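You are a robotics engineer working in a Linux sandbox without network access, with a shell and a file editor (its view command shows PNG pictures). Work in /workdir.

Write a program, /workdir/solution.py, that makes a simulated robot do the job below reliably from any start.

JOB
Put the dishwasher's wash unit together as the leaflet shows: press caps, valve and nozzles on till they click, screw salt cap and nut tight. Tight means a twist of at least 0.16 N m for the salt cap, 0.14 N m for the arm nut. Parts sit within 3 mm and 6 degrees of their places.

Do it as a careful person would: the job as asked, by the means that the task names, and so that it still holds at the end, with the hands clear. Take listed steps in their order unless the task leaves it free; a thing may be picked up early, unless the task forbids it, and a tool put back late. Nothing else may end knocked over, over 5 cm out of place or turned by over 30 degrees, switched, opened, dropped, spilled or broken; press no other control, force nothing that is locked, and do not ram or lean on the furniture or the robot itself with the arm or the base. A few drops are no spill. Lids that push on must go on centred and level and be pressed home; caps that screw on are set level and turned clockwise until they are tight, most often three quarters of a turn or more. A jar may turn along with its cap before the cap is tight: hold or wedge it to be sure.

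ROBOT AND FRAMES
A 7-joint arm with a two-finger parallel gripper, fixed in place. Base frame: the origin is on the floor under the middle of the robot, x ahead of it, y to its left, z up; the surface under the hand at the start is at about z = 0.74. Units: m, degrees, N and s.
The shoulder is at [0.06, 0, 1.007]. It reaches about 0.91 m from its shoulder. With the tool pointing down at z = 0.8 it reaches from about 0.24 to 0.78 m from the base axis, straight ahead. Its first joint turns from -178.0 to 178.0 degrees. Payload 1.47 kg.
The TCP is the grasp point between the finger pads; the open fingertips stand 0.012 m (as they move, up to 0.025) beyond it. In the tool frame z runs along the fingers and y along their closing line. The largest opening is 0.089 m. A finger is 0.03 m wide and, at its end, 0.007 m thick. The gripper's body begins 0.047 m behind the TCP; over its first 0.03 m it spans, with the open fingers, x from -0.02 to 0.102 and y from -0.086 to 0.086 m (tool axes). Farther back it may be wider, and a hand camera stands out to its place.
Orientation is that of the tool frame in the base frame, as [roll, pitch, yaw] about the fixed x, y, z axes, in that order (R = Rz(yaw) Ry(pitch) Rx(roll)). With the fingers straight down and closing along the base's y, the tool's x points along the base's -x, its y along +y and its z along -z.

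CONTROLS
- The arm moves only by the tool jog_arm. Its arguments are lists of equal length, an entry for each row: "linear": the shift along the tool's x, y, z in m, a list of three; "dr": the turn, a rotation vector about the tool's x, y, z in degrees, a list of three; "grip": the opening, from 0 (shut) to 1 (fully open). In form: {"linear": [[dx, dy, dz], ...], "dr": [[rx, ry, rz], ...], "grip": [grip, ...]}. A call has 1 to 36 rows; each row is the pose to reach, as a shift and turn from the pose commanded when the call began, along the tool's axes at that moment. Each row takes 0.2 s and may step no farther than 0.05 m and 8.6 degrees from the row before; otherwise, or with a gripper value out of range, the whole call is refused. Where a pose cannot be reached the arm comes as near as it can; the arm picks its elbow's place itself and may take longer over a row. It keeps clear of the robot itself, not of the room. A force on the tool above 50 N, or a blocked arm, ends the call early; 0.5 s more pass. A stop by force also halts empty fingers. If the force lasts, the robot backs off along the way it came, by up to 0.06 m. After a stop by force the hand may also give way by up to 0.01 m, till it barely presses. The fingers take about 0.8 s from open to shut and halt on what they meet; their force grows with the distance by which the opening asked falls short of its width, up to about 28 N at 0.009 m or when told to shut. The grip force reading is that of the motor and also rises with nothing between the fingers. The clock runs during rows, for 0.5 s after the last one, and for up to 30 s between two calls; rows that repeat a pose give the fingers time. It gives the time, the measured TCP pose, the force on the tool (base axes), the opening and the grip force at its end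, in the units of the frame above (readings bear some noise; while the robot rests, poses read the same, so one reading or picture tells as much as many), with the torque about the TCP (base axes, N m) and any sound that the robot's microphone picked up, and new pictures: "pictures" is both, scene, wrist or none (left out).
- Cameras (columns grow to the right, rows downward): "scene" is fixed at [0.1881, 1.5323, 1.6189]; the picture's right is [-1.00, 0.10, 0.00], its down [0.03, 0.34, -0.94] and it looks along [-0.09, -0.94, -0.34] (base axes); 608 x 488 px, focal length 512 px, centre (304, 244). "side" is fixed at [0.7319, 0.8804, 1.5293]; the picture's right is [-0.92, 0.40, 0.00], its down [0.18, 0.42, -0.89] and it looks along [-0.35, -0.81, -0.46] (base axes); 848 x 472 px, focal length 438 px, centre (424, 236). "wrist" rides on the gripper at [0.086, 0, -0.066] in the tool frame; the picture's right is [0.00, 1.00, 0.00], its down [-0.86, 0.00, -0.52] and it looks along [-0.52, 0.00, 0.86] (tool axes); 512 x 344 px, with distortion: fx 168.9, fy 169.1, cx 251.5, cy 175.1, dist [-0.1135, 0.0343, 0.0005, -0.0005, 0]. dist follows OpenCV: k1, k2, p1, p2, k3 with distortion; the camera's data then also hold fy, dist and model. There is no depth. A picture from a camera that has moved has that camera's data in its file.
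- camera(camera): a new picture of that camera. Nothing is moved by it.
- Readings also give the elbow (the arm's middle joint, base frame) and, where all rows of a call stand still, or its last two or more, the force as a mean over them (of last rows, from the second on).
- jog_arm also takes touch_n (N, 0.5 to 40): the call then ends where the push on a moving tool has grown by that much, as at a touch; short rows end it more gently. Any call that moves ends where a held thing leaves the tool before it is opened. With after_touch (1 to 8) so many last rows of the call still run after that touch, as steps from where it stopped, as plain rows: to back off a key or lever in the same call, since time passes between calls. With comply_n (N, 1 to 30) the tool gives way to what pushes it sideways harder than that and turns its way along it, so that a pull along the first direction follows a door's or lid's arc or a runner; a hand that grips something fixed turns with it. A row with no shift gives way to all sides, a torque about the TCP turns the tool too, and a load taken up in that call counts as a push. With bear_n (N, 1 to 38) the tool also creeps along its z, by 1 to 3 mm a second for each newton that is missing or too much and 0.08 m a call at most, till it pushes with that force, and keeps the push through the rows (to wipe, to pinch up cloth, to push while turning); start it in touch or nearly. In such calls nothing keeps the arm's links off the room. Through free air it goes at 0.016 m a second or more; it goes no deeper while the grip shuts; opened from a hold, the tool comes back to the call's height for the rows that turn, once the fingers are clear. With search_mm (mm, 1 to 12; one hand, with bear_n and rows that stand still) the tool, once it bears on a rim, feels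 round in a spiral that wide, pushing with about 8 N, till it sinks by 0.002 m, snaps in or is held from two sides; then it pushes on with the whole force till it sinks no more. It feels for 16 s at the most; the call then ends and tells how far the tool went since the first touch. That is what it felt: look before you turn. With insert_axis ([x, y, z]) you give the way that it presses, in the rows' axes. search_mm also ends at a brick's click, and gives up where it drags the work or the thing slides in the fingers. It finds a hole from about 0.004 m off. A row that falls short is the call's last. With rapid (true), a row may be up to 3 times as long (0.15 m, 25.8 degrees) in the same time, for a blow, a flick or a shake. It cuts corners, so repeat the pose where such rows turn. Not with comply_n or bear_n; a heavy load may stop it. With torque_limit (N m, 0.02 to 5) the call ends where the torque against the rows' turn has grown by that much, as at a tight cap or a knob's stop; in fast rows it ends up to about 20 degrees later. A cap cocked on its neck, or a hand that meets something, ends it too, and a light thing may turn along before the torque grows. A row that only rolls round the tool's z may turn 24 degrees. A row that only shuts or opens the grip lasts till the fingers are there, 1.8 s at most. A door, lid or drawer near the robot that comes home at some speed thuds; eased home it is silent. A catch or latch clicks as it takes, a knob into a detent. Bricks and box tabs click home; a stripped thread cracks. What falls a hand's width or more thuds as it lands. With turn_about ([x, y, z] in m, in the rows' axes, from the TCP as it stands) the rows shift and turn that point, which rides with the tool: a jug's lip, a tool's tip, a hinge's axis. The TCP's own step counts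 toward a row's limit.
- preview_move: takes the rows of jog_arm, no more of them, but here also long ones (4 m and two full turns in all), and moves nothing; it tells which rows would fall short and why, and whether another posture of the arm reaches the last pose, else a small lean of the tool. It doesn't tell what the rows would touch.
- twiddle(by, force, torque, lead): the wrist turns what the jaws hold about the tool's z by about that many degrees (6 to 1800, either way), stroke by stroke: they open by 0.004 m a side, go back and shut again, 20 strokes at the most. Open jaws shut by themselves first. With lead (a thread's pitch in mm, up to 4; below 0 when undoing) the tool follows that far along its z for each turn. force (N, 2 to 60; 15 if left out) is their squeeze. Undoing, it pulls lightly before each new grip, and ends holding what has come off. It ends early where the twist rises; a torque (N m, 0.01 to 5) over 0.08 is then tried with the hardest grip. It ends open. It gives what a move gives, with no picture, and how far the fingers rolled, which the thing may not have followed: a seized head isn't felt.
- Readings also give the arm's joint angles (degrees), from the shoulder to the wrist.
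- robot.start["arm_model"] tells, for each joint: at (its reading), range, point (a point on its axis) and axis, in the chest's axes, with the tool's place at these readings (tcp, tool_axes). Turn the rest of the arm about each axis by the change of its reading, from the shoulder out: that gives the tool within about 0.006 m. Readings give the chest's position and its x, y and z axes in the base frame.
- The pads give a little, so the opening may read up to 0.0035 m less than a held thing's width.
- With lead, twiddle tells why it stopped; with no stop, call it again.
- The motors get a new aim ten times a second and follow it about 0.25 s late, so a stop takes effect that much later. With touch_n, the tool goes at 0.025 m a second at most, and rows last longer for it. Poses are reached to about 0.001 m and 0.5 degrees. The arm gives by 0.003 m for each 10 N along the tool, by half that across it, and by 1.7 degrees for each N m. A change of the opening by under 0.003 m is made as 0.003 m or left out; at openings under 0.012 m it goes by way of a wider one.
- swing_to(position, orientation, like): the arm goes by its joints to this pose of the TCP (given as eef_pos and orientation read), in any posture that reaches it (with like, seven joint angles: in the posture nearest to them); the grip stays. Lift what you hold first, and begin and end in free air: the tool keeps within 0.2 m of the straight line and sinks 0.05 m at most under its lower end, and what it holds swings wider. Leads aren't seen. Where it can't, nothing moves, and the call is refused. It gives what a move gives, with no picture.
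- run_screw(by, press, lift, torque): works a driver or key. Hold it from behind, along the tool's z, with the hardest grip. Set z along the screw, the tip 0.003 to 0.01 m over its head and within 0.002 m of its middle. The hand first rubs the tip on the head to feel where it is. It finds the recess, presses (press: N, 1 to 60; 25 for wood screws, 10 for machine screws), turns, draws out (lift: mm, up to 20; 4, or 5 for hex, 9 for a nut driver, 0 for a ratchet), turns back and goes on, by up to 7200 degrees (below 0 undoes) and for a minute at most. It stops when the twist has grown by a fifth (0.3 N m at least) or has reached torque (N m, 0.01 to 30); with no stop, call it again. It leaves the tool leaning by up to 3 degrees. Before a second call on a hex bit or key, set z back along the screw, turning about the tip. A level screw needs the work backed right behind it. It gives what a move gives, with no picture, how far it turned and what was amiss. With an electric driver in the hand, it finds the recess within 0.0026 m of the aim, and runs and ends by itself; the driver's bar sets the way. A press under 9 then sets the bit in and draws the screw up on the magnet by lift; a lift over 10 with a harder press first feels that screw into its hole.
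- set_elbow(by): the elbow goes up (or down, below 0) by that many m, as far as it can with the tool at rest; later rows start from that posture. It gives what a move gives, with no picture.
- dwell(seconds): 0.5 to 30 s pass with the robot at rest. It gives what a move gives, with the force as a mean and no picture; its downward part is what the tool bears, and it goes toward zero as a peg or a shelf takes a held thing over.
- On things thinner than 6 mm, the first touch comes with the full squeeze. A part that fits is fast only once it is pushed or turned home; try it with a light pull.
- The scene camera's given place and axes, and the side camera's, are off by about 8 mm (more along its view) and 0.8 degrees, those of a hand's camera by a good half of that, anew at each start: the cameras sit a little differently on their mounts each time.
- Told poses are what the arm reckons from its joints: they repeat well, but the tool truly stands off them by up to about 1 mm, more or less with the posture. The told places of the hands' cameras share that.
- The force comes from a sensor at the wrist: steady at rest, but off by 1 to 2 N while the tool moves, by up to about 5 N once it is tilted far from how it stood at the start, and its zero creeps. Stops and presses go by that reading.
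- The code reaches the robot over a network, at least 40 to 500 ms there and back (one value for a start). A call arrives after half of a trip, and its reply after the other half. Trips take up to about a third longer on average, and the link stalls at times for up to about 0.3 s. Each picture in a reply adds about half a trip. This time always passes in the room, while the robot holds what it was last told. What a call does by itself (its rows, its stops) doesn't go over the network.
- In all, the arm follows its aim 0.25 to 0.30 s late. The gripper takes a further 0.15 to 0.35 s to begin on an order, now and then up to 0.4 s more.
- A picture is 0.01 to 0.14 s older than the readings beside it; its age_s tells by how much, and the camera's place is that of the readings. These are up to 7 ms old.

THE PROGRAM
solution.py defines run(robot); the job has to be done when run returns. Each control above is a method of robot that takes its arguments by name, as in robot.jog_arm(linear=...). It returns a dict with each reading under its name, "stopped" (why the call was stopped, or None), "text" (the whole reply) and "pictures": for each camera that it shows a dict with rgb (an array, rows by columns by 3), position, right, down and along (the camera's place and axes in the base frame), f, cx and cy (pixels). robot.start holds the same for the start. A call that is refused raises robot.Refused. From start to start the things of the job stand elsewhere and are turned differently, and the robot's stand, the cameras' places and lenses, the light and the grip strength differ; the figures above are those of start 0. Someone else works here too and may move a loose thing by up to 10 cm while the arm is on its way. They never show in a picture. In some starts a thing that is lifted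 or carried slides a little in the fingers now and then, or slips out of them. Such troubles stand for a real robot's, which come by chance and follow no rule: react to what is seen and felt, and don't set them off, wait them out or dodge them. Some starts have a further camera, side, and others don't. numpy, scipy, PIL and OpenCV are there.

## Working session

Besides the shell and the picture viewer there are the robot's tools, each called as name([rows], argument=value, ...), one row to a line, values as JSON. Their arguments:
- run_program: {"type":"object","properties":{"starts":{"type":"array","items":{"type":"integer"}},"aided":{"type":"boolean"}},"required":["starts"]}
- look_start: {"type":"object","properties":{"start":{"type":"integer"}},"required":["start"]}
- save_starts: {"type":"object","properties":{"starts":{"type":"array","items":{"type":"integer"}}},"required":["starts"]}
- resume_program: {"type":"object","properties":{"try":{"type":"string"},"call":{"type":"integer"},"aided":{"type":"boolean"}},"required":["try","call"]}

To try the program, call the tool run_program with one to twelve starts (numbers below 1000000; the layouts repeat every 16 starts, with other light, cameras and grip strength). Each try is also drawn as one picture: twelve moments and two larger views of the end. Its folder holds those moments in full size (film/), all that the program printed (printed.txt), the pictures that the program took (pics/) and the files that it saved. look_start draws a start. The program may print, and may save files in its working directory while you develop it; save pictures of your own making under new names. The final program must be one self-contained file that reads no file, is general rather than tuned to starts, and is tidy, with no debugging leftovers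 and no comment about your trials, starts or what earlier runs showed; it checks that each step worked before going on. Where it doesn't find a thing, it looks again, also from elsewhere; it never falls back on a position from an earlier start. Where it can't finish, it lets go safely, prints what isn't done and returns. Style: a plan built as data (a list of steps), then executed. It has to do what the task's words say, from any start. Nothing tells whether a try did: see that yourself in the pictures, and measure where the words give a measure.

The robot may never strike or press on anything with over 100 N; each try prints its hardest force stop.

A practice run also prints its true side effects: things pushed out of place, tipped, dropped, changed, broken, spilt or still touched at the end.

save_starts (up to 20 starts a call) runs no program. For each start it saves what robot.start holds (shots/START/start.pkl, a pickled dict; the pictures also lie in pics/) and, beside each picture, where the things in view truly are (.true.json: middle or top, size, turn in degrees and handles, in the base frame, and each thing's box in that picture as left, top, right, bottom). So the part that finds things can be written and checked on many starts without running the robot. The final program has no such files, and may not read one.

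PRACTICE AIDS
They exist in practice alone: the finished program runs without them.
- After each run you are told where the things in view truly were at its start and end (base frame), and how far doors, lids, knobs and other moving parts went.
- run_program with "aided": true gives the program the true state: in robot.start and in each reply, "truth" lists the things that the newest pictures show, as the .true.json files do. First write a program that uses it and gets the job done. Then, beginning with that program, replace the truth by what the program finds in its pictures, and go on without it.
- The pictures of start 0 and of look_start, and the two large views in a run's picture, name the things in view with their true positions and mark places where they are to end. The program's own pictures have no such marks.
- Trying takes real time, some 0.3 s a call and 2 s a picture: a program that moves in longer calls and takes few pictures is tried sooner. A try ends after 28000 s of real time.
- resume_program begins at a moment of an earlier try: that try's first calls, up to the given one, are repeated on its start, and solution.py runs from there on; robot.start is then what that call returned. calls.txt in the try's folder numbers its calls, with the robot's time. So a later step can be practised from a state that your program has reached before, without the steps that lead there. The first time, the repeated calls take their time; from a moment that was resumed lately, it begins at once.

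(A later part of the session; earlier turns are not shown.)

run_program(starts=[17,18,19,20,21,22,23,24,29,30,31,32])

```text
start 17: the program ran to its end; ended at 2180 s after 1130 calls; force stops 0; side effects: none; picture: runs/011_start17/film.png
truly, at the start (base frame, m): wash unit base middle [0.366, 0.468, 0.8], turned -128.0 degrees; fine filter middle [-0.018, 0.661, 0.76], turned -39.0 degrees; coarse filter middle [0.048, 0.607, 0.767], turned -39.0 degrees; sump sieve middle [0.128, 0.8, 0.755], turned -39.0 degrees; drain rotor middle [0.039, 0.737, 0.756], turned -39.0 degrees; float middle [0.155, 0.63, 0.754], turned -39.0 degrees; salt strainer middle [0.749, 0.317, 0.753], turned 162.0 degrees; feed tower middle [0.556, 0.413, 0.761], turned 27.0 degrees; bearing ring middle [0.64, 0.166, 0.749], turned -45.0 degrees; bare spray arm middle [0.516, 0.255, 0.755], turned 45.0 degrees; drain cover middle [0.101, 0.687, 0.759], turned -39.0 degrees; check valve middle [0.109, 0.57, 0.757], turned -39.0 degrees; float cap middle [0.202, 0.701, 0.751], turned -39.0 degrees; salt cap middle [0.685, 0.24, 0.759], turned 65.0 degrees; arm nut middle [0.601, 0.12, 0.753], turned -45.0 degrees; nozzle middle [0.585, 0.17, 0.753], turned -152.0 degrees
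truly, at the end (base frame, m): wash unit base middle [0.366, 0.468, 0.8], turned -128.0 degrees; fine filter middle [0.373, 0.574, 0.796], turned -75.0 degrees; coarse filter middle [0.373, 0.574, 0.806], turned -69.0 degrees; sump sieve middle [0.274, 0.45, 0.791], turned -128.0 degrees; drain rotor middle [0.457, 0.516, 0.792], turned -83.0 degrees; float middle [0.387, 0.414, 0.79], turned -120.0 degrees; salt strainer middle [0.34, 0.367, 0.793], turned -110.0 degrees; feed tower middle [0.358, 0.475, 0.801], turned 46.0 degrees; bearing ring middle [0.359, 0.475, 0.827], turned 4.0 degrees; bare spray arm middle [0.359, 0.475, 0.844], turned 51.0 degrees; drain cover middle [0.457, 0.516, 0.796], turned -73.0 degrees; check valve middle [0.425, 0.462, 0.793], turned -74.0 degrees; float cap middle [0.387, 0.414, 0.814], turned -62.0 degrees; salt cap middle [0.34, 0.367, 0.797], turned 78.0 degrees; arm nut middle [0.358, 0.474, 0.858], turned 170.0 degrees; nozzle middle [0.29, 0.391, 0.856], turned -110.0 degrees
The wash unit is put together.

start 18: the program ran to its end; ended at 1844 s after 854 calls; force stops 0; side effects: none; picture: runs/011_start18/film.png
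truly, at the start (base frame, m): wash unit base middle [0.446, 0.346, 0.8], turned -121.0 degrees; fine filter middle [0.123, 0.557, 0.76], turned -32.0 degrees; coarse filter middle [0.195, 0.512, 0.767], turned -32.0 degrees; sump sieve middle [0.251, 0.713, 0.755], turned -32.0 degrees; drain rotor middle [0.17, 0.64, 0.756], turned -32.0 degrees; float middle [0.298, 0.547, 0.754], turned -32.0 degrees; salt strainer middle [0.738, 0.229, 0.757], turned -86.0 degrees; feed tower middle [0.693, 0.191, 0.765], turned -45.0 degrees; bearing ring middle [0.728, 0.144, 0.749], turned -131.0 degrees; bare spray arm middle [0.622, 0.219, 0.755], turned 45.0 degrees; drain cover middle [0.237, 0.597, 0.759], turned -32.0 degrees; check valve middle [0.259, 0.482, 0.757], turned -32.0 degrees; float cap middle [0.336, 0.623, 0.751], turned -32.0 degrees; salt cap middle [0.803, 0.18, 0.759], turned -45.0 degrees; arm nut middle [0.707, 0.085, 0.753], turned -45.0 degrees; nozzle middle [0.658, 0.142, 0.753], turned -45.0 degrees
truly, at the end (base frame, m): wash unit base middle [0.446, 0.346, 0.8], turned -121.0 degrees; fine filter middle [0.44, 0.453, 0.796], turned -67.0 degrees; coarse filter middle [0.44, 0.453, 0.806], turned -58.0 degrees; sump sieve middle [0.355, 0.317, 0.791], turned 59.0 degrees; drain rotor middle [0.531, 0.405, 0.792], turned -72.0 degrees; float middle [0.473, 0.295, 0.79], turned -109.0 degrees; salt strainer middle [0.431, 0.243, 0.793], turned 48.0 degrees; feed tower middle [0.437, 0.351, 0.801], turned -19.0 degrees; bearing ring middle [0.438, 0.352, 0.827], turned -102.0 degrees; bare spray arm middle [0.437, 0.352, 0.843], turned 59.0 degrees; drain cover middle [0.531, 0.405, 0.796], turned -65.0 degrees; check valve middle [0.505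, 0.347, 0.793], turned -62.0 degrees; float cap middle [0.473, 0.295, 0.814], turned -64.0 degrees; salt cap middle [0.432, 0.243, 0.797], turned -30.0 degrees; arm nut middle [0.437, 0.352, 0.858], turned 146.0 degrees; nozzle middle [0.494, 0.444, 0.857], turned -161.0 degrees
The wash unit is put together.

start 19: the program ran to its end; ended at 1600 s after 771 calls; force stops 0; side effects: none; picture: runs/011_start19/film.png
truly, at the start (base frame, m): wash unit base middle [0.395, 0.393, 0.8], turned 116.0 degrees; fine filter middle [0.078, 0.622, 0.76], turned -45.0 degrees; coarse filter middle [0.138, 0.562, 0.767], turned -45.0 degrees; sump sieve middle [0.237, 0.746, 0.755], turned -45.0 degrees; drain rotor middle [0.141, 0.693, 0.756], turned -45.0 degrees; float middle [0.246, 0.574, 0.754], turned -45.0 degrees; salt strainer middle [0.786, 0.352, 0.753], turned 111.0 degrees; feed tower middle [0.658, 0.226, 0.765], turned -45.0 degrees; bearing ring middle [0.711, 0.166, 0.749], turned -45.0 degrees; bare spray arm middle [0.587, 0.255, 0.755], turned 45.0 degrees; drain cover middle [0.198, 0.636, 0.759], turned -45.0 degrees; check valve middle [0.194, 0.52, 0.757], turned -45.0 degrees; float cap middle [0.3, 0.64, 0.751], turned -45.0 degrees; salt cap middle [0.767, 0.216, 0.759], turned -45.0 degrees; arm nut middle [0.672, 0.12, 0.753], turned -45.0 degrees; nozzle middle [0.626, 0.191, 0.753], turned 123.0 degrees
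truly, at the end (base frame, m): wash unit base middle [0.395, 0.393, 0.8], turned 116.0 degrees; fine filter middle [0.489, 0.34, 0.796], turned -95.0 degrees; coarse filter middle [0.489, 0.34, 0.806], turned -89.0 degrees; sump sieve middle [0.419, 0.484, 0.791], turned -64.0 degrees; drain rotor middle [0.4, 0.29, 0.792], turned -109.0 degrees; float middle [0.338, 0.397, 0.79], turned 13.0 degrees; salt strainer middle [0.315, 0.459, 0.793], turned 131.0 degrees; feed tower middle [0.405, 0.397, 0.801], turned -23.0 degrees; bare spray arm middle [0.405, 0.397, 0.843], turned 117.0 degrees; drain cover middle [0.4, 0.29, 0.796], turned -112.0 degrees; check valve middle [0.365, 0.342, 0.793], turned 168.0 degrees; float cap middle [0.337, 0.397, 0.814], turned -58.0 degrees; salt cap middle [0.315, 0.46, 0.797], turned -21.0 degrees; arm nut middle [0.404, 0.397, 0.858], turned 144.0 degrees; nozzle middle [0.453, 0.3, 0.857], turned -137.0 degrees; nozzle middle [0.425, 0.327, 0.788], turned -10.0 degrees
The wash unit is put together.

start 20: the program ran to its end; ended at 1851 s after 1072 calls; force stops 0; side effects: none; picture: runs/011_start20/film.png
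truly, at the start (base frame, m): wash unit base middle [0.43, 0.289, 0.8], turned -123.0 degrees; fine filter middle [0.094, 0.478, 0.76], turned -28.0 degrees; coarse filter middle [0.17, 0.438, 0.767], turned -28.0 degrees; sump sieve middle [0.21, 0.643, 0.755], turned -28.0 degrees; drain rotor middle [0.134, 0.564, 0.756], turned -28.0 degrees; float middle [0.269, 0.481, 0.754], turned -28.0 degrees; salt strainer middle [0.782, 0.215, 0.753], turned 61.0 degrees; feed tower middle [0.724, 0.119, 0.765], turned 41.0 degrees; bearing ring middle [0.612, -0.029, 0.749], turned -144.0 degrees; bare spray arm middle [0.587, 0.113, 0.755], turned 45.0 degrees; drain cover middle [0.205, 0.527, 0.759], turned -28.0 degrees; check valve middle [0.236, 0.414, 0.757], turned -28.0 degrees; float cap middle [0.302, 0.56, 0.751], turned -28.0 degrees; salt cap middle [0.767, 0.074, 0.759], turned -45.0 degrees; arm nut middle [0.672, -0.021, 0.753], turned -45.0 degrees; nozzle middle [0.578, 0.01, 0.753], turned 56.0 degrees
truly, at the end (base frame, m): wash unit base middle [0.43, 0.289, 0.8], turned -123.0 degrees; fine filter middle [0.113, 0.49, 0.76], turned -30.0 degrees; coarse filter middle [0.428, 0.396, 0.803], turned -57.0 degrees; sump sieve middle [0.213, 0.64, 0.755], turned -28.0 degrees; drain rotor middle [0.516, 0.345, 0.792], turned -73.0 degrees; float middle [0.455, 0.237, 0.79], turned -93.0 degrees; salt strainer middle [0.412, 0.186, 0.793], turned 73.0 degrees; feed tower middle [0.422, 0.295, 0.801], turned 71.0 degrees; bearing ring middle [0.422, 0.294, 0.827], turned -117.0 degrees; bare spray arm middle [0.587, 0.113, 0.755], turned 45.0 degrees; drain cover middle [0.516, 0.345, 0.797], turned -65.0 degrees; check valve middle [0.489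, 0.289, 0.794], turned -61.0 degrees; float cap middle [0.455, 0.237, 0.814], turned -142.0 degrees; salt cap middle [0.412, 0.186, 0.797], turned -42.0 degrees; arm nut middle [0.672, -0.021, 0.753], turned -45.0 degrees; nozzle middle [0.578, 0.01, 0.753], turned 56.0 degrees
Stopped: the base is not where it was. Not done: lay the spray arm; screw the arm nut; press the blue nozzle; press the blue nozzle; press the blue nozzle; press the blue nozzle; press the orange nozzle; press the orange nozzle; align the spray arm; inspect the wash unit.

start 21: the program ran to its end; ended at 1358 s after 595 calls; force stops 0; side effects: none; picture: runs/011_start21/film.png
truly, at the start (base frame, m): wash unit base middle [0.419, 0.288, 0.8], turned 139.0 degrees; fine filter middle [0.081, 0.487, 0.76], turned -41.0 degrees; coarse filter middle [0.145, 0.431, 0.767], turned -41.0 degrees; sump sieve middle [0.231, 0.621, 0.755], turned -41.0 degrees; drain rotor middle [0.14, 0.562, 0.756], turned -41.0 degrees; float middle [0.252, 0.45, 0.754], turned -41.0 degrees; salt strainer middle [0.789, 0.22, 0.753], turned -31.0 degrees; feed tower middle [0.648, 0.259, 0.761], turned 27.0 degrees; bearing ring middle [0.54, 0.154, 0.745], turned 41.0 degrees; bare spray arm middle [0.587, 0.113, 0.755], turned 45.0 degrees; drain cover middle [0.2, 0.509, 0.759], turned -41.0 degrees; check valve middle [0.205, 0.392, 0.757], turned -41.0 degrees; float cap middle [0.302, 0.52, 0.751], turned -41.0 degrees; salt cap middle [0.712, 0.12, 0.759], turned -155.0 degrees; arm nut middle [0.655, -0.017, 0.753], turned 160.0 degrees; nozzle middle [0.641, 0.035, 0.753], turned -23.0 degrees
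truly, at the end (base frame, m): wash unit base middle [0.419, 0.288, 0.8], turned 139.0 degrees; fine filter middle [0.524, 0.276, 0.796], turned -98.0 degrees; coarse filter middle [0.525, 0.276, 0.806], turned -90.0 degrees; sump sieve middle [0.406, 0.382, 0.791], turned -41.0 degrees; drain rotor middle [0.463, 0.195, 0.792], turned -97.0 degrees; float middle [0.364, 0.27, 0.79], turned 39.0 degrees; salt strainer middle [0.32, 0.32, 0.793], turned 2.0 degrees; feed tower middle [0.426, 0.295, 0.801], turned 43.0 degrees; bare spray arm middle [0.426, 0.295, 0.843], turned -40.0 degrees; drain cover middle [0.463, 0.195, 0.796], turned -90.0 degrees; check valve middle [0.41, 0.229, 0.793], turned -152.0 degrees; float cap middle [0.364, 0.27, 0.814], turned -64.0 degrees; salt cap middle [0.319, 0.319, 0.797], turned -137.0 degrees; arm nut middle [0.426, 0.296, 0.858], turned -1.0 degrees; nozzle middle [0.508, 0.225, 0.857], turned 123.0 degrees; nozzle middle [0.484, 0.246, 0.857], turned 61.0 degrees
The wash unit is put together.

start 22: the program ran to its end; ended at 2216 s after 1180 calls; force stops 1, the hardest at 50 N; side effects: none; picture: runs/011_start22/film.png
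truly, at the start (base frame, m): wash unit base middle [0.433, 0.425, 0.8], turned -159.0 degrees; fine filter middle [0.088, 0.617, 0.76], turned -38.0 degrees; coarse filter middle [0.156, 0.566, 0.767], turned -38.0 degrees; sump sieve middle [0.23, 0.761, 0.755], turned -38.0 degrees; drain rotor middle [0.142, 0.696, 0.756], turned -38.0 degrees; float middle [0.261, 0.591, 0.754], turned -38.0 degrees; salt strainer middle [0.714, 0.283, 0.757], turned -112.0 degrees; feed tower middle [0.658, 0.226, 0.765], turned -45.0 degrees; bearing ring middle [0.711, 0.166, 0.749], turned -45.0 degrees; bare spray arm middle [0.587, 0.255, 0.755], turned 45.0 degrees; drain cover middle [0.206, 0.647, 0.759], turned -38.0 degrees; check valve middle [0.217, 0.531, 0.757], turned -38.0 degrees; float cap middle [0.307, 0.664, 0.751], turned -38.0 degrees; salt cap middle [0.817, 0.332, 0.755], turned -101.0 degrees; arm nut middle [0.672, 0.12, 0.753], turned -45.0 degrees; nozzle middle [0.613, 0.206, 0.753], turned 60.0 degrees
truly, at the end (base frame, m): wash unit base middle [0.433, 0.425, 0.8], turned -159.0 degrees; fine filter middle [0.493, 0.512, 0.796], turned -74.0 degrees; coarse filter middle [0.493, 0.513, 0.806], turned -68.0 degrees; sump sieve middle [0.344, 0.457, 0.791], turned 21.0 degrees; drain rotor middle [0.536, 0.42, 0.792], turned -79.0 degrees; float middle [0.423, 0.368, 0.79], turned -154.0 degrees; salt strainer middle [0.359, 0.352, 0.793], turned -86.0 degrees; feed tower middle [0.429, 0.434, 0.801], turned -18.0 degrees; bearing ring middle [0.429, 0.435, 0.827], turned -15.0 degrees; bare spray arm middle [0.43, 0.434, 0.843], turned 21.0 degrees; drain cover middle [0.536, 0.42, 0.796], turned -73.0 degrees; check valve middle [0.481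, 0.39, 0.793], turned -98.0 degrees; float cap middle [0.423, 0.368, 0.814], turned -61.0 degrees; salt cap middle [0.359, 0.351, 0.797], turned -65.0 degrees; arm nut middle [0.429, 0.435, 0.858], turned 151.0 degrees; nozzle middle [0.514, 0.469, 0.857], turned -119.0 degrees
The wash unit is put together.

start 23: the program ran to its end; ended at 1986 s after 1052 calls; force stops 0; side effects: none; picture: runs/011_start23/film.png
truly, at the start (base frame, m): wash unit base middle [0.481, 0.409, 0.8], turned -108.0 degrees; fine filter middle [0.117, 0.578, 0.76], turned -41.0 degrees; coarse filter middle [0.181, 0.522, 0.767], turned -41.0 degrees; sump sieve middle [0.267, 0.712, 0.755], turned -41.0 degrees; drain rotor middle [0.175, 0.653, 0.756], turned -41.0 degrees; float middle [0.288, 0.542, 0.754], turned -41.0 degrees; salt strainer middle [0.852, 0.295, 0.753], turned 78.0 degrees; feed tower middle [0.754, 0.243, 0.765], turned 136.0 degrees; bare spray arm middle [0.622, 0.219, 0.755], turned 45.0 degrees; drain cover middle [0.236, 0.6, 0.759], turned -41.0 degrees; check valve middle [0.24, 0.484, 0.757], turned -41.0 degrees; float cap middle [0.338, 0.611, 0.751], turned -41.0 degrees; salt cap middle [0.803, 0.18, 0.759], turned -45.0 degrees; arm nut middle [0.707, 0.085, 0.753], turned -45.0 degrees; parts tray middle [0.235, 0.607, 0.746], turned -41.0 degrees
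truly, at the end (base frame, m): wash unit base middle [0.481, 0.409, 0.8], turned -108.0 degrees; fine filter middle [0.45, 0.511, 0.796], turned -71.0 degrees; coarse filter middle [0.449, 0.511, 0.806], turned -67.0 degrees; sump sieve middle [0.4, 0.359, 0.791], turned 72.0 degrees; drain rotor middle [0.55, 0.486, 0.792], turned -87.0 degrees; float middle [0.519, 0.366, 0.79], turned -100.0 degrees; salt strainer middle [0.492, 0.306, 0.793], turned 92.0 degrees; feed tower middle [0.471, 0.412, 0.801], turned 167.0 degrees; bare spray arm middle [0.471, 0.412, 0.843], turned 72.0 degrees; drain cover middle [0.55, 0.486, 0.796], turned -78.0 degrees; check valve middle [0.538, 0.424, 0.793], turned -69.0 degrees; float cap middle [0.519, 0.365, 0.814], turned -68.0 degrees; salt cap middle [0.491, 0.305, 0.797], turned -30.0 degrees; arm nut middle [0.471, 0.412, 0.858], turned 146.0 degrees; nozzle middle [0.413, 0.422, 0.788], turned -98.0 degrees; nozzle middle [0.457, 0.371, 0.857], turned 24.0 degrees
The wash unit is put together.

start 24: the program ran to its end; ended at 1202 s after 653 calls; force stops 0; side effects: none; picture: runs/011_start24/film.png
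truly, at the start (base frame, m): wash unit base middle [0.398, 0.301, 0.8], turned 44.0 degrees; fine filter middle [0.129, 0.502, 0.76], turned -41.0 degrees; coarse filter middle [0.194, 0.447, 0.767], turned -41.0 degrees; sump sieve middle [0.278, 0.638, 0.755], turned -41.0 degrees; drain rotor middle [0.187, 0.577, 0.756], turned -41.0 degrees; float middle [0.301, 0.467, 0.754], turned -41.0 degrees; salt strainer middle [0.753, 0.166, 0.757], turned -45.0 degrees; feed tower middle [0.82, 0.206, 0.761], turned -115.0 degrees; bearing ring middle [0.705, 0.089, 0.749], turned 0.0 degrees; bare spray arm middle [0.622, 0.149, 0.755], turned 45.0 degrees; drain cover middle [0.248, 0.525, 0.759], turned -41.0 degrees; check valve middle [0.254, 0.409, 0.757], turned -41.0 degrees; float cap middle [0.35, 0.537, 0.751], turned -41.0 degrees; salt cap middle [0.803, 0.11, 0.759], turned -45.0 degrees; arm nut middle [0.707, 0.014, 0.753], turned -45.0 degrees; nozzle middle [0.644, 0.069, 0.753], turned 8.0 degrees
truly, at the end (base frame, m): wash unit base middle [0.398, 0.301, 0.8], turned 43.0 degrees; fine filter middle [0.376, 0.197, 0.796], turned -136.0 degrees; coarse filter middle [0.376, 0.197, 0.806], turned -82.0 degrees; sump sieve middle [0.494, 0.306, 0.791], turned -137.0 degrees; drain rotor middle [0.302, 0.267, 0.792], turned -70.0 degrees; float middle [0.386, 0.357, 0.79], turned -56.0 degrees; salt strainer middle [0.44, 0.398, 0.793], turned -12.0 degrees; feed tower middle [0.405, 0.294, 0.801], turned -95.0 degrees; bare spray arm middle [0.405, 0.294, 0.843], turned 44.0 degrees; drain cover middle [0.301, 0.267, 0.796], turned -18.0 degrees; check valve middle [0.341, 0.315, 0.793], turned 4.0 degrees; float cap middle [0.386, 0.358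, 0.814], turned -55.0 degrees; salt cap middle [0.439, 0.398, 0.797], turned -41.0 degrees; arm nut middle [0.405, 0.294, 0.858], turned 151.0 degrees; nozzle middle [0.327, 0.218, 0.857], turned 42.0 degrees; nozzle middle [0.459, 0.347, 0.857], turned 63.0 degrees
The wash unit is put together.

start 29: the program ran to its end; ended at 2208 s after 910 calls; force stops 0; side effects: none; picture: runs/011_start29/film.png
truly, at the start (base frame, m): wash unit base middle [0.463, 0.426, 0.8], turned -50.0 degrees; fine filter middle [0.081, 0.608, 0.76], turned -39.0 degrees; coarse filter middle [0.147, 0.554, 0.767], turned -39.0 degrees; sump sieve middle [0.227, 0.747, 0.755], turned -39.0 degrees; drain rotor middle [0.137, 0.685, 0.756], turned -39.0 degrees; float middle [0.253, 0.577, 0.754], turned -39.0 degrees; salt strainer middle [0.638, 0.331, 0.753], turned 113.0 degrees; feed tower middle [0.754, 0.236, 0.765], turned -71.0 degrees; bearing ring middle [0.746, 0.131, 0.749], turned -45.0 degrees; bare spray arm middle [0.622, 0.219, 0.755], turned 45.0 degrees; drain cover middle [0.199, 0.634, 0.759], turned -39.0 degrees; check valve middle [0.207, 0.518, 0.757], turned -39.0 degrees; float cap middle [0.301, 0.648, 0.751], turned -39.0 degrees; salt cap middle [0.824, 0.327, 0.755], turned -78.0 degrees; arm nut middle [0.707, 0.085, 0.753], turned -45.0 degrees; nozzle middle [0.658, 0.141, 0.753], turned -45.0 degrees
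truly, at the end (base frame, m): wash unit base middle [0.463, 0.426, 0.8], turned -50.0 degrees; fine filter middle [0.361, 0.455, 0.796], turned -71.0 degrees; coarse filter middle [0.361, 0.455, 0.806], turned -64.0 degrees; sump sieve middle [0.461, 0.331, 0.791], turned 130.0 degrees; drain rotor middle [0.436, 0.525, 0.792], turned -69.0 degrees; float middle [0.52, 0.434, 0.79], turned -67.0 degrees; salt strainer middle [0.557, 0.378, 0.793], turned 120.0 degrees; feed tower middle [0.455, 0.419, 0.801], turned -41.0 degrees; bearing ring middle [0.455, 0.419, 0.827], turned -11.0 degrees; bare spray arm middle [0.455, 0.419, 0.843], turned 130.0 degrees; drain cover middle [0.436, 0.525, 0.796], turned -63.0 degrees; check valve middle [0.481, 0.482, 0.793], turned -65.0 degrees; float cap middle [0.521, 0.434, 0.814], turned -65.0 degrees; salt cap middle [0.556, 0.378, 0.797], turned -85.0 degrees; arm nut middle [0.455, 0.419, 0.858], turned 152.0 degrees; nozzle middle [0.386, 0.503, 0.857], turned -110.0 degrees
The wash unit is put together.

start 30: the program ran to its end; ended at 1251 s after 622 calls; force stops 0; side effects: none; picture: runs/011_start30/film.png
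truly, at the start (base frame, m): wash unit base middle [0.378, 0.313, 0.8], turned -44.0 degrees; fine filter middle [0.082, 0.539, 0.76], turned -26.0 degrees; coarse filter middle [0.159, 0.503, 0.767], turned -26.0 degrees; sump sieve middle [0.191, 0.709, 0.755], turned -26.0 degrees; drain rotor middle [0.119, 0.627, 0.756], turned -26.0 degrees; float middle [0.257, 0.55, 0.754], turned -26.0 degrees; salt strainer middle [0.704, 0.22, 0.757], turned 45.0 degrees; feed tower middle [0.672, 0.139, 0.765], turned 28.0 degrees; bearing ring middle [0.711, 0.095, 0.749], turned -45.0 degrees; bare spray arm middle [0.587, 0.184, 0.755], turned 45.0 degrees; drain cover middle [0.191, 0.592, 0.759], turned -26.0 degrees; check valve middle [0.226, 0.481, 0.757], turned -26.0 degrees; float cap middle [0.286, 0.63, 0.751], turned -26.0 degrees; salt cap middle [0.835, 0.24, 0.755], turned -122.0 degrees; arm nut middle [0.672, 0.049, 0.753], turned -45.0 degrees; nozzle middle [0.564, 0.245, 0.749], turned -148.0 degrees
truly, at the end (base frame, m): wash unit base middle [0.378, 0.313, 0.8], turned -44.0 degrees; fine filter middle [0.273, 0.331, 0.796], turned -41.0 degrees; coarse filter middle [0.273, 0.331, 0.806], turned -44.0 degrees; sump sieve middle [0.386, 0.219, 0.791], turned 136.0 degrees; drain rotor middle [0.339, 0.409, 0.792], turned -54.0 degrees; float middle [0.434, 0.329, 0.79], turned -54.0 degrees; salt strainer middle [0.477, 0.277, 0.793], turned 60.0 degrees; feed tower middle [0.371, 0.306, 0.801], turned 61.0 degrees; bearing ring middle [0.37, 0.306, 0.827], turned -9.0 degrees; bare spray arm middle [0.37, 0.306, 0.843], turned -44.0 degrees; drain cover middle [0.339, 0.409, 0.796], turned -48.0 degrees; check valve middle [0.389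, 0.371, 0.794], turned -109.0 degrees; float cap middle [0.434, 0.328, 0.814], turned -56.0 degrees; salt cap middle [0.476, 0.277, 0.797], turned -111.0 degrees; arm nut middle [0.371, 0.306, 0.858], turned 154.0 degrees; nozzle middle [0.448, 0.23, 0.857], turned 24.0 degrees
The wash unit is put together.

start 31: the program ran to its end; ended at 8177 s after 4328 calls; force stops 0; side effects: none; picture: runs/011_start31/film.png
truly, at the start (base frame, m): wash unit base middle [0.402, 0.34, 0.8], turned -159.0 degrees; fine filter middle [0.043, 0.514, 0.76], turned -33.0 degrees; coarse filter middle [0.114, 0.468, 0.767], turned -33.0 degrees; sump sieve middle [0.173, 0.668, 0.755], turned -33.0 degrees; drain rotor middle [0.091, 0.596, 0.756], turned -33.0 degrees; float middle [0.217, 0.502, 0.754], turned -33.0 degrees; salt strainer middle [0.783, 0.174, 0.753], turned 36.0 degrees; feed tower middle [0.654, 0.18, 0.765], turned 48.0 degrees; bearing ring middle [0.675, 0.06, 0.749], turned -45.0 degrees; bare spray arm middle [0.552, 0.149, 0.755], turned 45.0 degrees; drain cover middle [0.158, 0.553, 0.759], turned -33.0 degrees; float cap middle [0.257, 0.577, 0.751], turned -33.0 degrees; salt cap middle [0.711, 0.109, 0.759], turned -21.0 degrees; arm nut middle [0.636, 0.014, 0.753], turned -45.0 degrees; nozzle middle [0.61, 0.051, 0.753], turned -59.0 degrees; nozzle middle [0.541, 0.053, 0.753], turned -45.0 degrees
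truly, at the end (base frame, m): wash unit base middle [0.401, 0.34, 0.8], turned -159.0 degrees; fine filter middle [0.461, 0.427, 0.796], turned -78.0 degrees; coarse filter middle [0.461, 0.428, 0.806], turned -70.0 degrees; sump sieve middle [0.312, 0.372, 0.791], turned 21.0 degrees; drain rotor middle [0.504, 0.335, 0.792], turned -83.0 degrees; float middle [0.392, 0.282, 0.79], turned -140.0 degrees; salt strainer middle [0.327, 0.267, 0.793], turned 52.0 degrees; feed tower middle [0.398, 0.349, 0.801], turned 77.0 degrees; bearing ring middle [0.398, 0.349, 0.827], turned -5.0 degrees; bare spray arm middle [0.398, 0.349, 0.843], turned 21.0 degrees; drain cover middle [0.504, 0.334, 0.796], turned -77.0 degrees; check valve middle [0.449, 0.305, 0.793], turned -99.0 degrees; float cap middle [0.391, 0.283, 0.814], turned -64.0 degrees; salt cap middle [0.327, 0.266, 0.797], turned -6.0 degrees; arm nut middle [0.398, 0.349, 0.858], turned 157.0 degrees; nozzle middle [0.511, 0.015, 0.748], turned -100.0 degrees
The wash unit is put together.

start 32: the program ran to its end; ended at 2033 s after 955 calls; force stops 0; side effects: none; picture: runs/011_start32/film.png
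truly, at the start (base frame, m): wash unit base middle [0.498, -0.148, 0.8], turned 92.0 degrees; fine filter middle [0.329, 0.218, 0.76], turned -82.0 degrees; coarse filter middle [0.341, 0.134, 0.767], turned -82.0 degrees; sump sieve middle [0.531, 0.22, 0.755], turned -82.0 degrees; drain rotor middle [0.423, 0.236, 0.756], turned -82.0 degrees; float middle [0.435, 0.078, 0.754], turned -82.0 degrees; salt strainer middle [0.662, -0.522, 0.753], turned 114.0 degrees; feed tower middle [0.511, -0.464, 0.765], turned 85.0 degrees; bearing ring middle [0.47, -0.535, 0.749], turned -90.0 degrees; bare spray arm middle [0.445, -0.385, 0.755], turned 0.0 degrees; drain cover middle [0.434, 0.156, 0.759], turned -82.0 degrees; check valve middle [0.361, 0.066, 0.757], turned -82.0 degrees; float cap middle [0.518, 0.097, 0.751], turned -82.0 degrees; salt cap middle [0.545, -0.54, 0.759], turned -90.0 degrees; arm nut middle [0.41, -0.54, 0.753], turned -90.0 degrees; nozzle middle [0.399, -0.476, 0.753], turned 31.0 degrees
truly, at the end (base frame, m): wash unit base middle [0.498, -0.148, 0.8], turned 92.0 degrees; fine filter middle [0.56, -0.234, 0.797], turned -148.0 degrees; coarse filter middle [0.561, -0.233, 0.807], turned -132.0 degrees; sump sieve middle [0.557, -0.074, 0.791], turned -88.0 degrees; drain rotor middle [0.46, -0.243, 0.792], turned -146.0 degrees; float middle [0.446, -0.12, 0.79], turned 9.0 degrees; salt strainer middle [0.452, -0.054, 0.793], turned 147.0 degrees; feed tower middle [0.508, -0.148, 0.801], turned 113.0 degrees; bare spray arm middle [0.508, -0.148, 0.843], turned 92.0 degrees; drain cover middle [0.459, -0.243, 0.796], turned -136.0 degrees; check valve middle [0.449, -0.182, 0.793], turned 155.0 degrees; float cap middle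 [0.447, -0.12, 0.814], turned -111.0 degrees; salt cap middle [0.452, -0.053, 0.797], turned -69.0 degrees; arm nut middle [0.508, -0.147, 0.858], turned 104.0 degrees; nozzle middle [0.512, -0.256, 0.857], turned -178.0 degrees; nozzle middle [0.37, -0.313, 0.748], turned 132.0 degrees
The wash unit is put together.
```

```bash
cd /workdir && for d in runs/011_start*; do echo "== $d $(tail -1 $d/log.txt)"; awk '/^=====/{h=$0} /TROUBLE|GIVEN|Traceback/{print NR": "substr(h,7,36)" |"$0}' $d/log.txt | cut -c1-150 | head -24; done
```

```text
== runs/011_start17 real 5210 cpu 111 calls 1130
903: press the blue nozzle (-45, 0) |   TROUBLE the blue nozzle does not go onto its seat
1021: press the blue nozzle (-45, 0) |   TROUBLE the blue nozzle does not go onto its seat
1183: press the blue nozzle (-77, 0) |   TROUBLE the base is not where it was
1224: press the blue nozzle (-77, 0) |   TROUBLE the base is not where it was
1265: press the blue nozzle (-77, 0) |   TROUBLE the base is not where it was
1306: press the blue nozzle (-77, 0) |   TROUBLE the base is not where it was
1347: press the blue nozzle (-77, 0) |   TROUBLE the base is not where it was
1388: press the blue nozzle (-77, 0) |   TROUBLE the base is not where it was
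1389: press the blue nozzle (-77, 0) |   GIVEN UP
1462: press the orange nozzle (-109, 0) |   TROUBLE the base is not where it was
1503: press the orange nozzle (-109, 0) |   TROUBLE the base is not where it was
1544: press the orange nozzle (-109, 0) |   TROUBLE the base is not where it was
1583: press the orange nozzle (-109, 0) |   TROUBLE the orange nozzle has slid in the fingers
1624: press the orange nozzle (-109, 0) |   TROUBLE the base is not where it was
1665: press the orange nozzle (-109, 0) |   TROUBLE the base is not where it was
1666: press the orange nozzle (-109, 0) |   GIVEN UP
== runs/011_start18 real 4496 cpu 529 calls 854
24: survey the wash unit None |   TROUBLE the camera could not be calibrated on the base
868: press the blue nozzle (-77, 0) |   TROUBLE the blue nozzle does not show in its place
1015: press the blue nozzle (-77, 0) |   TROUBLE the blue nozzle is not on its seat
1041: press the blue nozzle (-77, 0) |   TROUBLE the blue nozzle cannot be reached
1064: press the blue nozzle (-77, 0) |   TROUBLE the blue nozzle cannot be reached
1087: press the blue nozzle (-77, 0) |   TROUBLE the blue nozzle cannot be reached
1110: press the blue nozzle (-77, 0) |   TROUBLE the blue nozzle cannot be reached
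1111: press the blue nozzle (-77, 0) |   GIVEN UP
1115: press the blue nozzle (77, 0) |   TROUBLE the blue nozzle cannot be reached
1138: press the blue nozzle (77, 0) |   TROUBLE the blue nozzle cannot be reached
1161: press the blue nozzle (77, 0) |   TROUBLE the blue nozzle cannot be reached
1184: press the blue nozzle (77, 0) |   TROUBLE the blue nozzle cannot be reached
1207: press the blue nozzle (77, 0) |   TROUBLE the blue nozzle cannot be reached
1230: press the blue nozzle (77, 0) |   TROUBLE the blue nozzle cannot be reached
1231: press the blue nozzle (77, 0) |   GIVEN UP
== runs/011_start19 real 3809 cpu 272 calls 771
702: press the blue nozzle (-45, 0) |   TROUBLE the blue nozzle is not on its seat
940: press the blue nozzle (77, 0) |   TROUBLE the blue nozzle cannot be reached
963: press the blue nozzle (77, 0) |   TROUBLE the blue nozzle cannot be reached
986: press the blue nozzle (77, 0) |   TROUBLE the blue nozzle cannot be reached
1009: press the blue nozzle (77, 0) |   TROUBLE the blue nozzle cannot be reached
1032: press the blue nozzle (77, 0) |   TROUBLE the blue nozzle cannot be reached
1055: press the blue nozzle (77, 0) |   TROUBLE the blue nozzle cannot be reached
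1056: press the blue nozzle (77, 0) |   GIVEN UP
== runs/011_start20 real 2713 cpu 124 calls 1072
281: press the drain cover (-94, 52) |   TROUBLE the base is not where it was
351: press the drain cover (-94, 52) |   TROUBLE the base is not where it was
421: press the drain cover (-94, 52) |   TROUBLE the base is not where it was
483: press the drain cover (-94, 52) |   TROUBLE the base is not where it was
553: press the drain cover (-94, 52) |   TROUBLE the base is not where it was
623: press the drain cover (-94, 52) |   TROUBLE the base is not where it was
624: press the drain cover (-94, 52) |   GIVEN UP
644: lay the fine filter (-88, -50) |   TROUBLE the base is not where it was
684: lay the fine filter (-88, -50) |   TROUBLE the base is not where it was
724: lay the fine filter (-88, -50) |   TROUBLE the base is not where it was
764: lay the fine filter (-88, -50) |   TROUBLE the base is not where it was
804: lay the fine filter (-88, -50) |   TROUBLE the base is not where it was
844: lay the fine filter (-88, -50) |   TROUBLE the base is not where it was
845: lay the fine filter (-88, -50) |   GIVEN UP
910: lay the sump sieve (72, -52) |   TROUBLE the base is not where it was
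951: lay the sump sieve (72, -52) |   TROUBLE the base is not where it was
991: lay the sump sieve (72, -52) |   TROUBLE the base is not where it was
1031: lay the sump sieve (72, -52) |   TROUBLE the base is not where it was
1071: lay the sump sieve (72, -52) |   TROUBLE the base is not where it was
1111: lay the sump sieve (72, -52) |   TROUBLE the base is not where it was
1112: lay the sump sieve (72, -52) |   GIVEN UP
1143: lay the coarse filter (-88, -50) |   TROUBLE the base is not where it was
1258: lay the spray arm (0, 0) |   TROUBLE the base is not where it was
1298: lay the spray arm (0, 0) |   TROUBLE the base is not where it was
== runs/011_start21 real 3405 cpu 92 calls 595
== runs/011_start22 real 5166 cpu 243 calls 1180
932: press the orange nozzle (-109, 0) |   TROUBLE the orange nozzle does not show in its place
1056: press the orange nozzle (-109, 0) |   TROUBLE the orange nozzle does not go onto its seat
1228: press the orange nozzle (109, 0) |   TROUBLE the orange nozzle was not found
1316: press the orange nozzle (109, 0) |   TROUBLE the orange nozzle was not found
1404: press the orange nozzle (109, 0) |   TROUBLE the orange nozzle was not found
1492: press the orange nozzle (109, 0) |   TROUBLE the orange nozzle was not found
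1580: press the orange nozzle (109, 0) |   TROUBLE the orange nozzle was not found
1668: press the orange nozzle (109, 0) |   TROUBLE the orange nozzle was not found
1669: press the orange nozzle (109, 0) |   GIVEN UP
== runs/011_start23 real 5266 cpu 129 calls 1052
26: survey the wash unit None |   TROUBLE the base was not found
326: press the drain cover (-94, 52) |   TROUBLE the base is not where it was
396: press the drain cover (-94, 52) |   TROUBLE the base is not where it was
609: lay the sump sieve (72, -52) |   TROUBLE the sump sieve has slid in the fingers
963: press the blue nozzle (-45, 0) |   TROUBLE the blue nozzle does not show in its place
1103: press the blue nozzle (-45, 0) |   TROUBLE the blue nozzle does not go onto its seat
1237: press the blue nozzle (-45, 0) |   TROUBLE the blue nozzle does not go onto its seat
1276: press the blue nozzle (-45, 0) |   TROUBLE the blue nozzle has slid in the fingers
1315: press the blue nozzle (-45, 0) |   TROUBLE the blue nozzle has slid in the fingers
1354: press the blue nozzle (-45, 0) |   TROUBLE the blue nozzle has slid in the fingers
1355: press the blue nozzle (-45, 0) |   GIVEN UP
== runs/011_start24 real 3185 cpu 96 calls 653
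24: survey the wash unit None |   TROUBLE the camera could not be calibrated on the base
526: lay the spray arm (0, 0) |   TROUBLE the part slipped out of the fingers
== runs/011_start29 real 5468 cpu 339 calls 910
770: press the blue nozzle (45, 0) |   TROUBLE the blue nozzle does not go onto its seat
949: press the blue nozzle (-77, 0) |   TROUBLE the blue nozzle does not show in its place
1062: press the blue nozzle (-77, 0) |   TROUBLE the blue nozzle does not go onto its seat
1155: press the blue nozzle (-77, 0) |   TROUBLE the blue nozzle does not click home
1180: press the blue nozzle (-77, 0) |   TROUBLE the blue nozzle cannot be reached
1203: press the blue nozzle (-77, 0) |   TROUBLE the blue nozzle cannot be reached
1226: press the blue nozzle (-77, 0) |   TROUBLE the blue nozzle cannot be reached
1227: press the blue nozzle (-77, 0) |   GIVEN UP
1231: press the blue nozzle (77, 0) |   TROUBLE the blue nozzle cannot be reached
1254: press the blue nozzle (77, 0) |   TROUBLE the blue nozzle cannot be reached
1277: press the blue nozzle (77, 0) |   TROUBLE the blue nozzle cannot be reached
1300: press the blue nozzle (77, 0) |   TROUBLE the blue nozzle cannot be reached
1323: press the blue nozzle (77, 0) |   TROUBLE the blue nozzle cannot be reached
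1346: press the blue nozzle (77, 0) |   TROUBLE the blue nozzle cannot be reached
1347: press the blue nozzle (77, 0) |   GIVEN UP
== runs/011_start30 real 3233 cpu 93 calls 622
340: press the check valve (-32, 60) |   TROUBLE the check valve has slid in the fingers
== runs/011_start31 real 12012 cpu 1760 calls 4328
778: press the blue nozzle (77, 0) |   TROUBLE the blue nozzle has slid in the fingers
821: press the blue nozzle (77, 0) |   TROUBLE the blue nozzle has slid in the fingers
912: press the blue nozzle (77, 0) |   TROUBLE the blue nozzle was not found
1002: press the blue nozzle (77, 0) |   TROUBLE the blue nozzle was not found
1092: press the blue nozzle (77, 0) |   TROUBLE the blue nozzle was not found
1182: press the blue nozzle (77, 0) |   TROUBLE the blue nozzle was not found
1183: press the blue nozzle (77, 0) |   GIVEN UP
1229: press the orange nozzle (-109, 0) |   TROUBLE the orange nozzle does not stay in its place
1305: press the orange nozzle (-109, 0) |   TROUBLE the orange nozzle does not stay in its place
1478: press the orange nozzle (-109, 0) |   TROUBLE the orange nozzle does not stay in its place
1651: press the orange nozzle (-109, 0) |   TROUBLE the orange nozzle does not stay in its place
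1767: press the orange nozzle (-109, 0) |   TROUBLE the orange nozzle does not stay in its place
1852: press the orange nozzle (-109, 0) |   TROUBLE the orange nozzle does not stay in its place
1853: press the orange nozzle (-109, 0) |   GIVEN UP
1908: press the orange nozzle (109, 0) |   TROUBLE the orange nozzle does not stay in its place
1993: press the orange nozzle (109, 0) |   TROUBLE the orange nozzle does not stay in its place
2094: press the orange nozzle (109, 0) |   TROUBLE the orange nozzle does not stay in its place
2187: press the orange nozzle (109, 0) |   TROUBLE the orange nozzle does not stay in its place
2320: press the orange nozzle (109, 0) |   TROUBLE the orange nozzle does not stay in its place
2396: press the orange nozzle (109, 0) |   TROUBLE the orange nozzle does not stay in its place
2397: press the orange nozzle (109, 0) |   GIVEN UP
2745: inspect the wash unit None |   TROUBLE the salt cap does not stay in its place
3088: inspect the wash unit None |   TROUBLE the orange nozzle does not stay in its place
3500: inspect the wash unit None |   TROUBLE the orange nozzle does not stay in its place
== runs/011_start32 real 5969 cpu 119 calls 955
681: press the blue nozzle (-45, 0) |   TROUBLE the blue nozzle does not show in its place
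803: press the blue nozzle (-45, 0) |   TROUBLE the blue nozzle does not go onto its seat
918: press the blue nozzle (-45, 0) |   TROUBLE the blue nozzle does not go onto its seat
1033: press the blue nozzle (-45, 0) |   TROUBLE the blue nozzle does not go onto its seat
1148: press the blue nozzle (-45, 0) |   TROUBLE the blue nozzle does not go onto its seat
1263: press the blue nozzle (-45, 0) |   TROUBLE the blue nozzle does not go onto its seat
1264: press the blue nozzle (-45, 0) |   GIVEN UP
```

View /workdir/runs/011_start21/film.png

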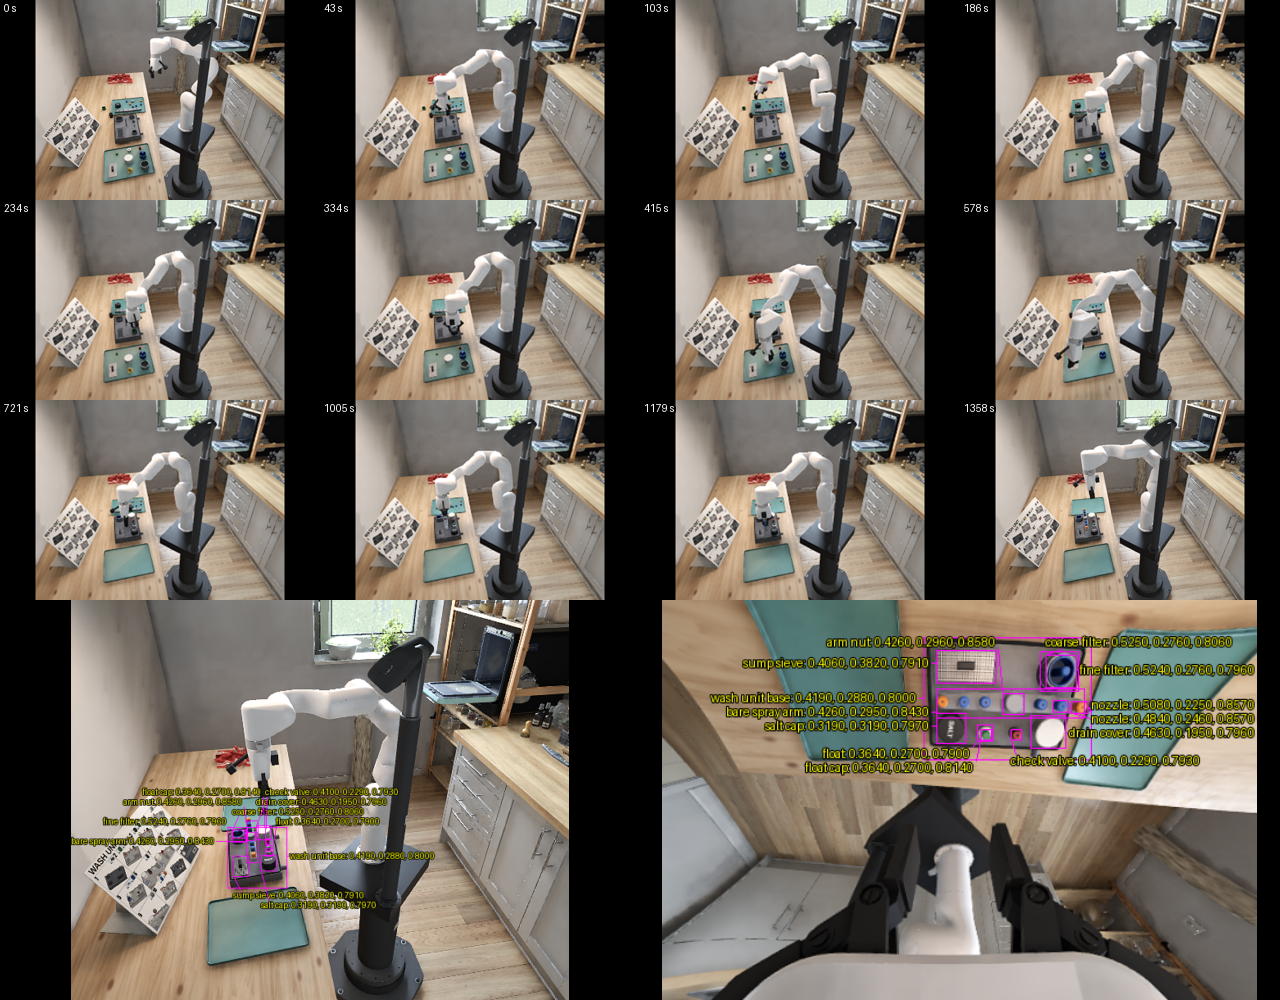

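```bash
cd /workdir && for d in runs/011_start*; do echo "== $d"; awk '/^=====/{h=$0; if (h ~ /nozzle/) printf "\n %s: ", substr(h,17,24)} h ~ /nozzle/ && /X touch/{printf "T "} h ~ /nozzle/ && /X missed/{printf "miss "} h ~ /nozzle/ && /sinks/{printf "s%s ", $2} h ~ /nozzle/ && /heard/{printf "H "} h ~ /nozzle/ && /top met/{printf "P "} h~/nozzle/ && /TROUBLE/{printf "! "} ' $d/log.txt | cut -c1-200; echo; done
```

```text
== runs/011_start17

 blue nozzle (-45, 0): T s0.0 miss T miss T miss ! T miss T miss T miss ! T H 
 blue nozzle (45, 0): T s0.2 P H 
 blue nozzle (-77, 0): ! ! ! ! ! ! 
 blue nozzle (77, 0): T s0.34 H 
 orange nozzle (-109, 0): ! ! ! ! ! ! 
 orange nozzle (109, 0): T s0.21 P H 

== runs/011_start18

 blue nozzle (-45, 0): T H 
 blue nozzle (45, 0): T s0.17 P H 
 blue nozzle (-77, 0): T s0.13 P ! T s0.05 miss T s0.1 miss T s0.13 ! ! ! ! ! 
 blue nozzle (77, 0): ! ! ! ! ! ! 
 orange nozzle (-109, 0): T H 
 orange nozzle (109, 0): T H 

== runs/011_start19

 blue nozzle (-45, 0): T s0.31 ! T s0.2 P H 
 blue nozzle (45, 0): T s0.24 P H 
 blue nozzle (-77, 0): T s0.21 P H 
 blue nozzle (77, 0): ! ! ! ! ! ! 
 orange nozzle (-109, 0): T s0.24 P H 
 orange nozzle (109, 0): T s0.25 P H 

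== runs/011_start20

== runs/011_start21

 blue nozzle (-45, 0): T H 
 blue nozzle (45, 0): T s0.19 P H 
 blue nozzle (-77, 0): T s0.2 P H 
 blue nozzle (77, 0): T s0.21 P H 
 orange nozzle (-109, 0): T H 
 orange nozzle (109, 0): T H 

== runs/011_start22

 blue nozzle (-45, 0): T s0.23 P H 
 blue nozzle (45, 0): T H 
 blue nozzle (-77, 0): T H 
 blue nozzle (77, 0): T s0.22 P H 
 orange nozzle (-109, 0): T s0.21 P ! T miss T s0.08 miss T miss ! T s0.28 P H 
 orange nozzle (109, 0): ! ! ! ! ! ! 

== runs/011_start23

 blue nozzle (-45, 0): T s0.14 P ! T s0.08 miss T s0.06 miss T s0.07 miss ! T s0.05 miss T s0.08 miss T miss ! ! ! ! 
 blue nozzle (45, 0): T H 
 blue nozzle (-77, 0): T H 
 blue nozzle (77, 0): T s0.23 P H 
 orange nozzle (-109, 0): T s0.26 P H 
 orange nozzle (109, 0): T s0.23 P H 

== runs/011_start24

 blue nozzle (-45, 0): T s0.21 P H 
 blue nozzle (45, 0): T s0.21 P H 
 blue nozzle (-77, 0): T s0.2 P H 
 blue nozzle (77, 0): T miss T H 
 orange nozzle (-109, 0): T s0.21 P H 
 orange nozzle (109, 0): T s0.23 P H 

== runs/011_start29

 blue nozzle (-45, 0): T s0.26 P H 
 blue nozzle (45, 0): T s0.12 miss T miss T miss ! T s0.19 P H 
 blue nozzle (-77, 0): T s0.16 P ! T miss T miss T miss ! T s0.73 P ! ! ! ! 
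 blue nozzle (77, 0): ! ! ! ! ! ! 
 orange nozzle (-109, 0): T H 
 orange nozzle (109, 0): T H 

== runs/011_start30

 blue nozzle (-45, 0): T s0.21 P H 
 blue nozzle (45, 0): T s0.2 P H 
 blue nozzle (-77, 0): T s0.26 P H 
 blue nozzle (77, 0): T s0.2 P H 
 orange nozzle (-109, 0): T s0.25 P H 
 orange nozzle (109, 0): T H 

== runs/011_start31

 blue nozzle (-45, 0): T s0.2 P H 
 blue nozzle (45, 0): T H 
 blue nozzle (-77, 0): T H 
 blue nozzle (77, 0): ! ! ! ! ! ! 
 orange nozzle (-109, 0): ! ! ! ! ! ! 
 orange nozzle (109, 0): ! ! ! ! ! ! 

== runs/011_start32

 blue nozzle (-45, 0): T s0.7 P ! T miss T s0.07 miss T miss ! T miss T miss T miss ! T miss T miss T miss ! T miss T miss T miss ! T miss T miss T miss ! 
 blue nozzle (45, 0): T s0.16 P H 
 blue nozzle (-77, 0): T miss T s0.24 P H 
 blue nozzle (77, 0): T s0.22 P H 
 orange nozzle (-109, 0): T s0.25 P H 
 orange nozzle (109, 0): T s0.21 P H 
```

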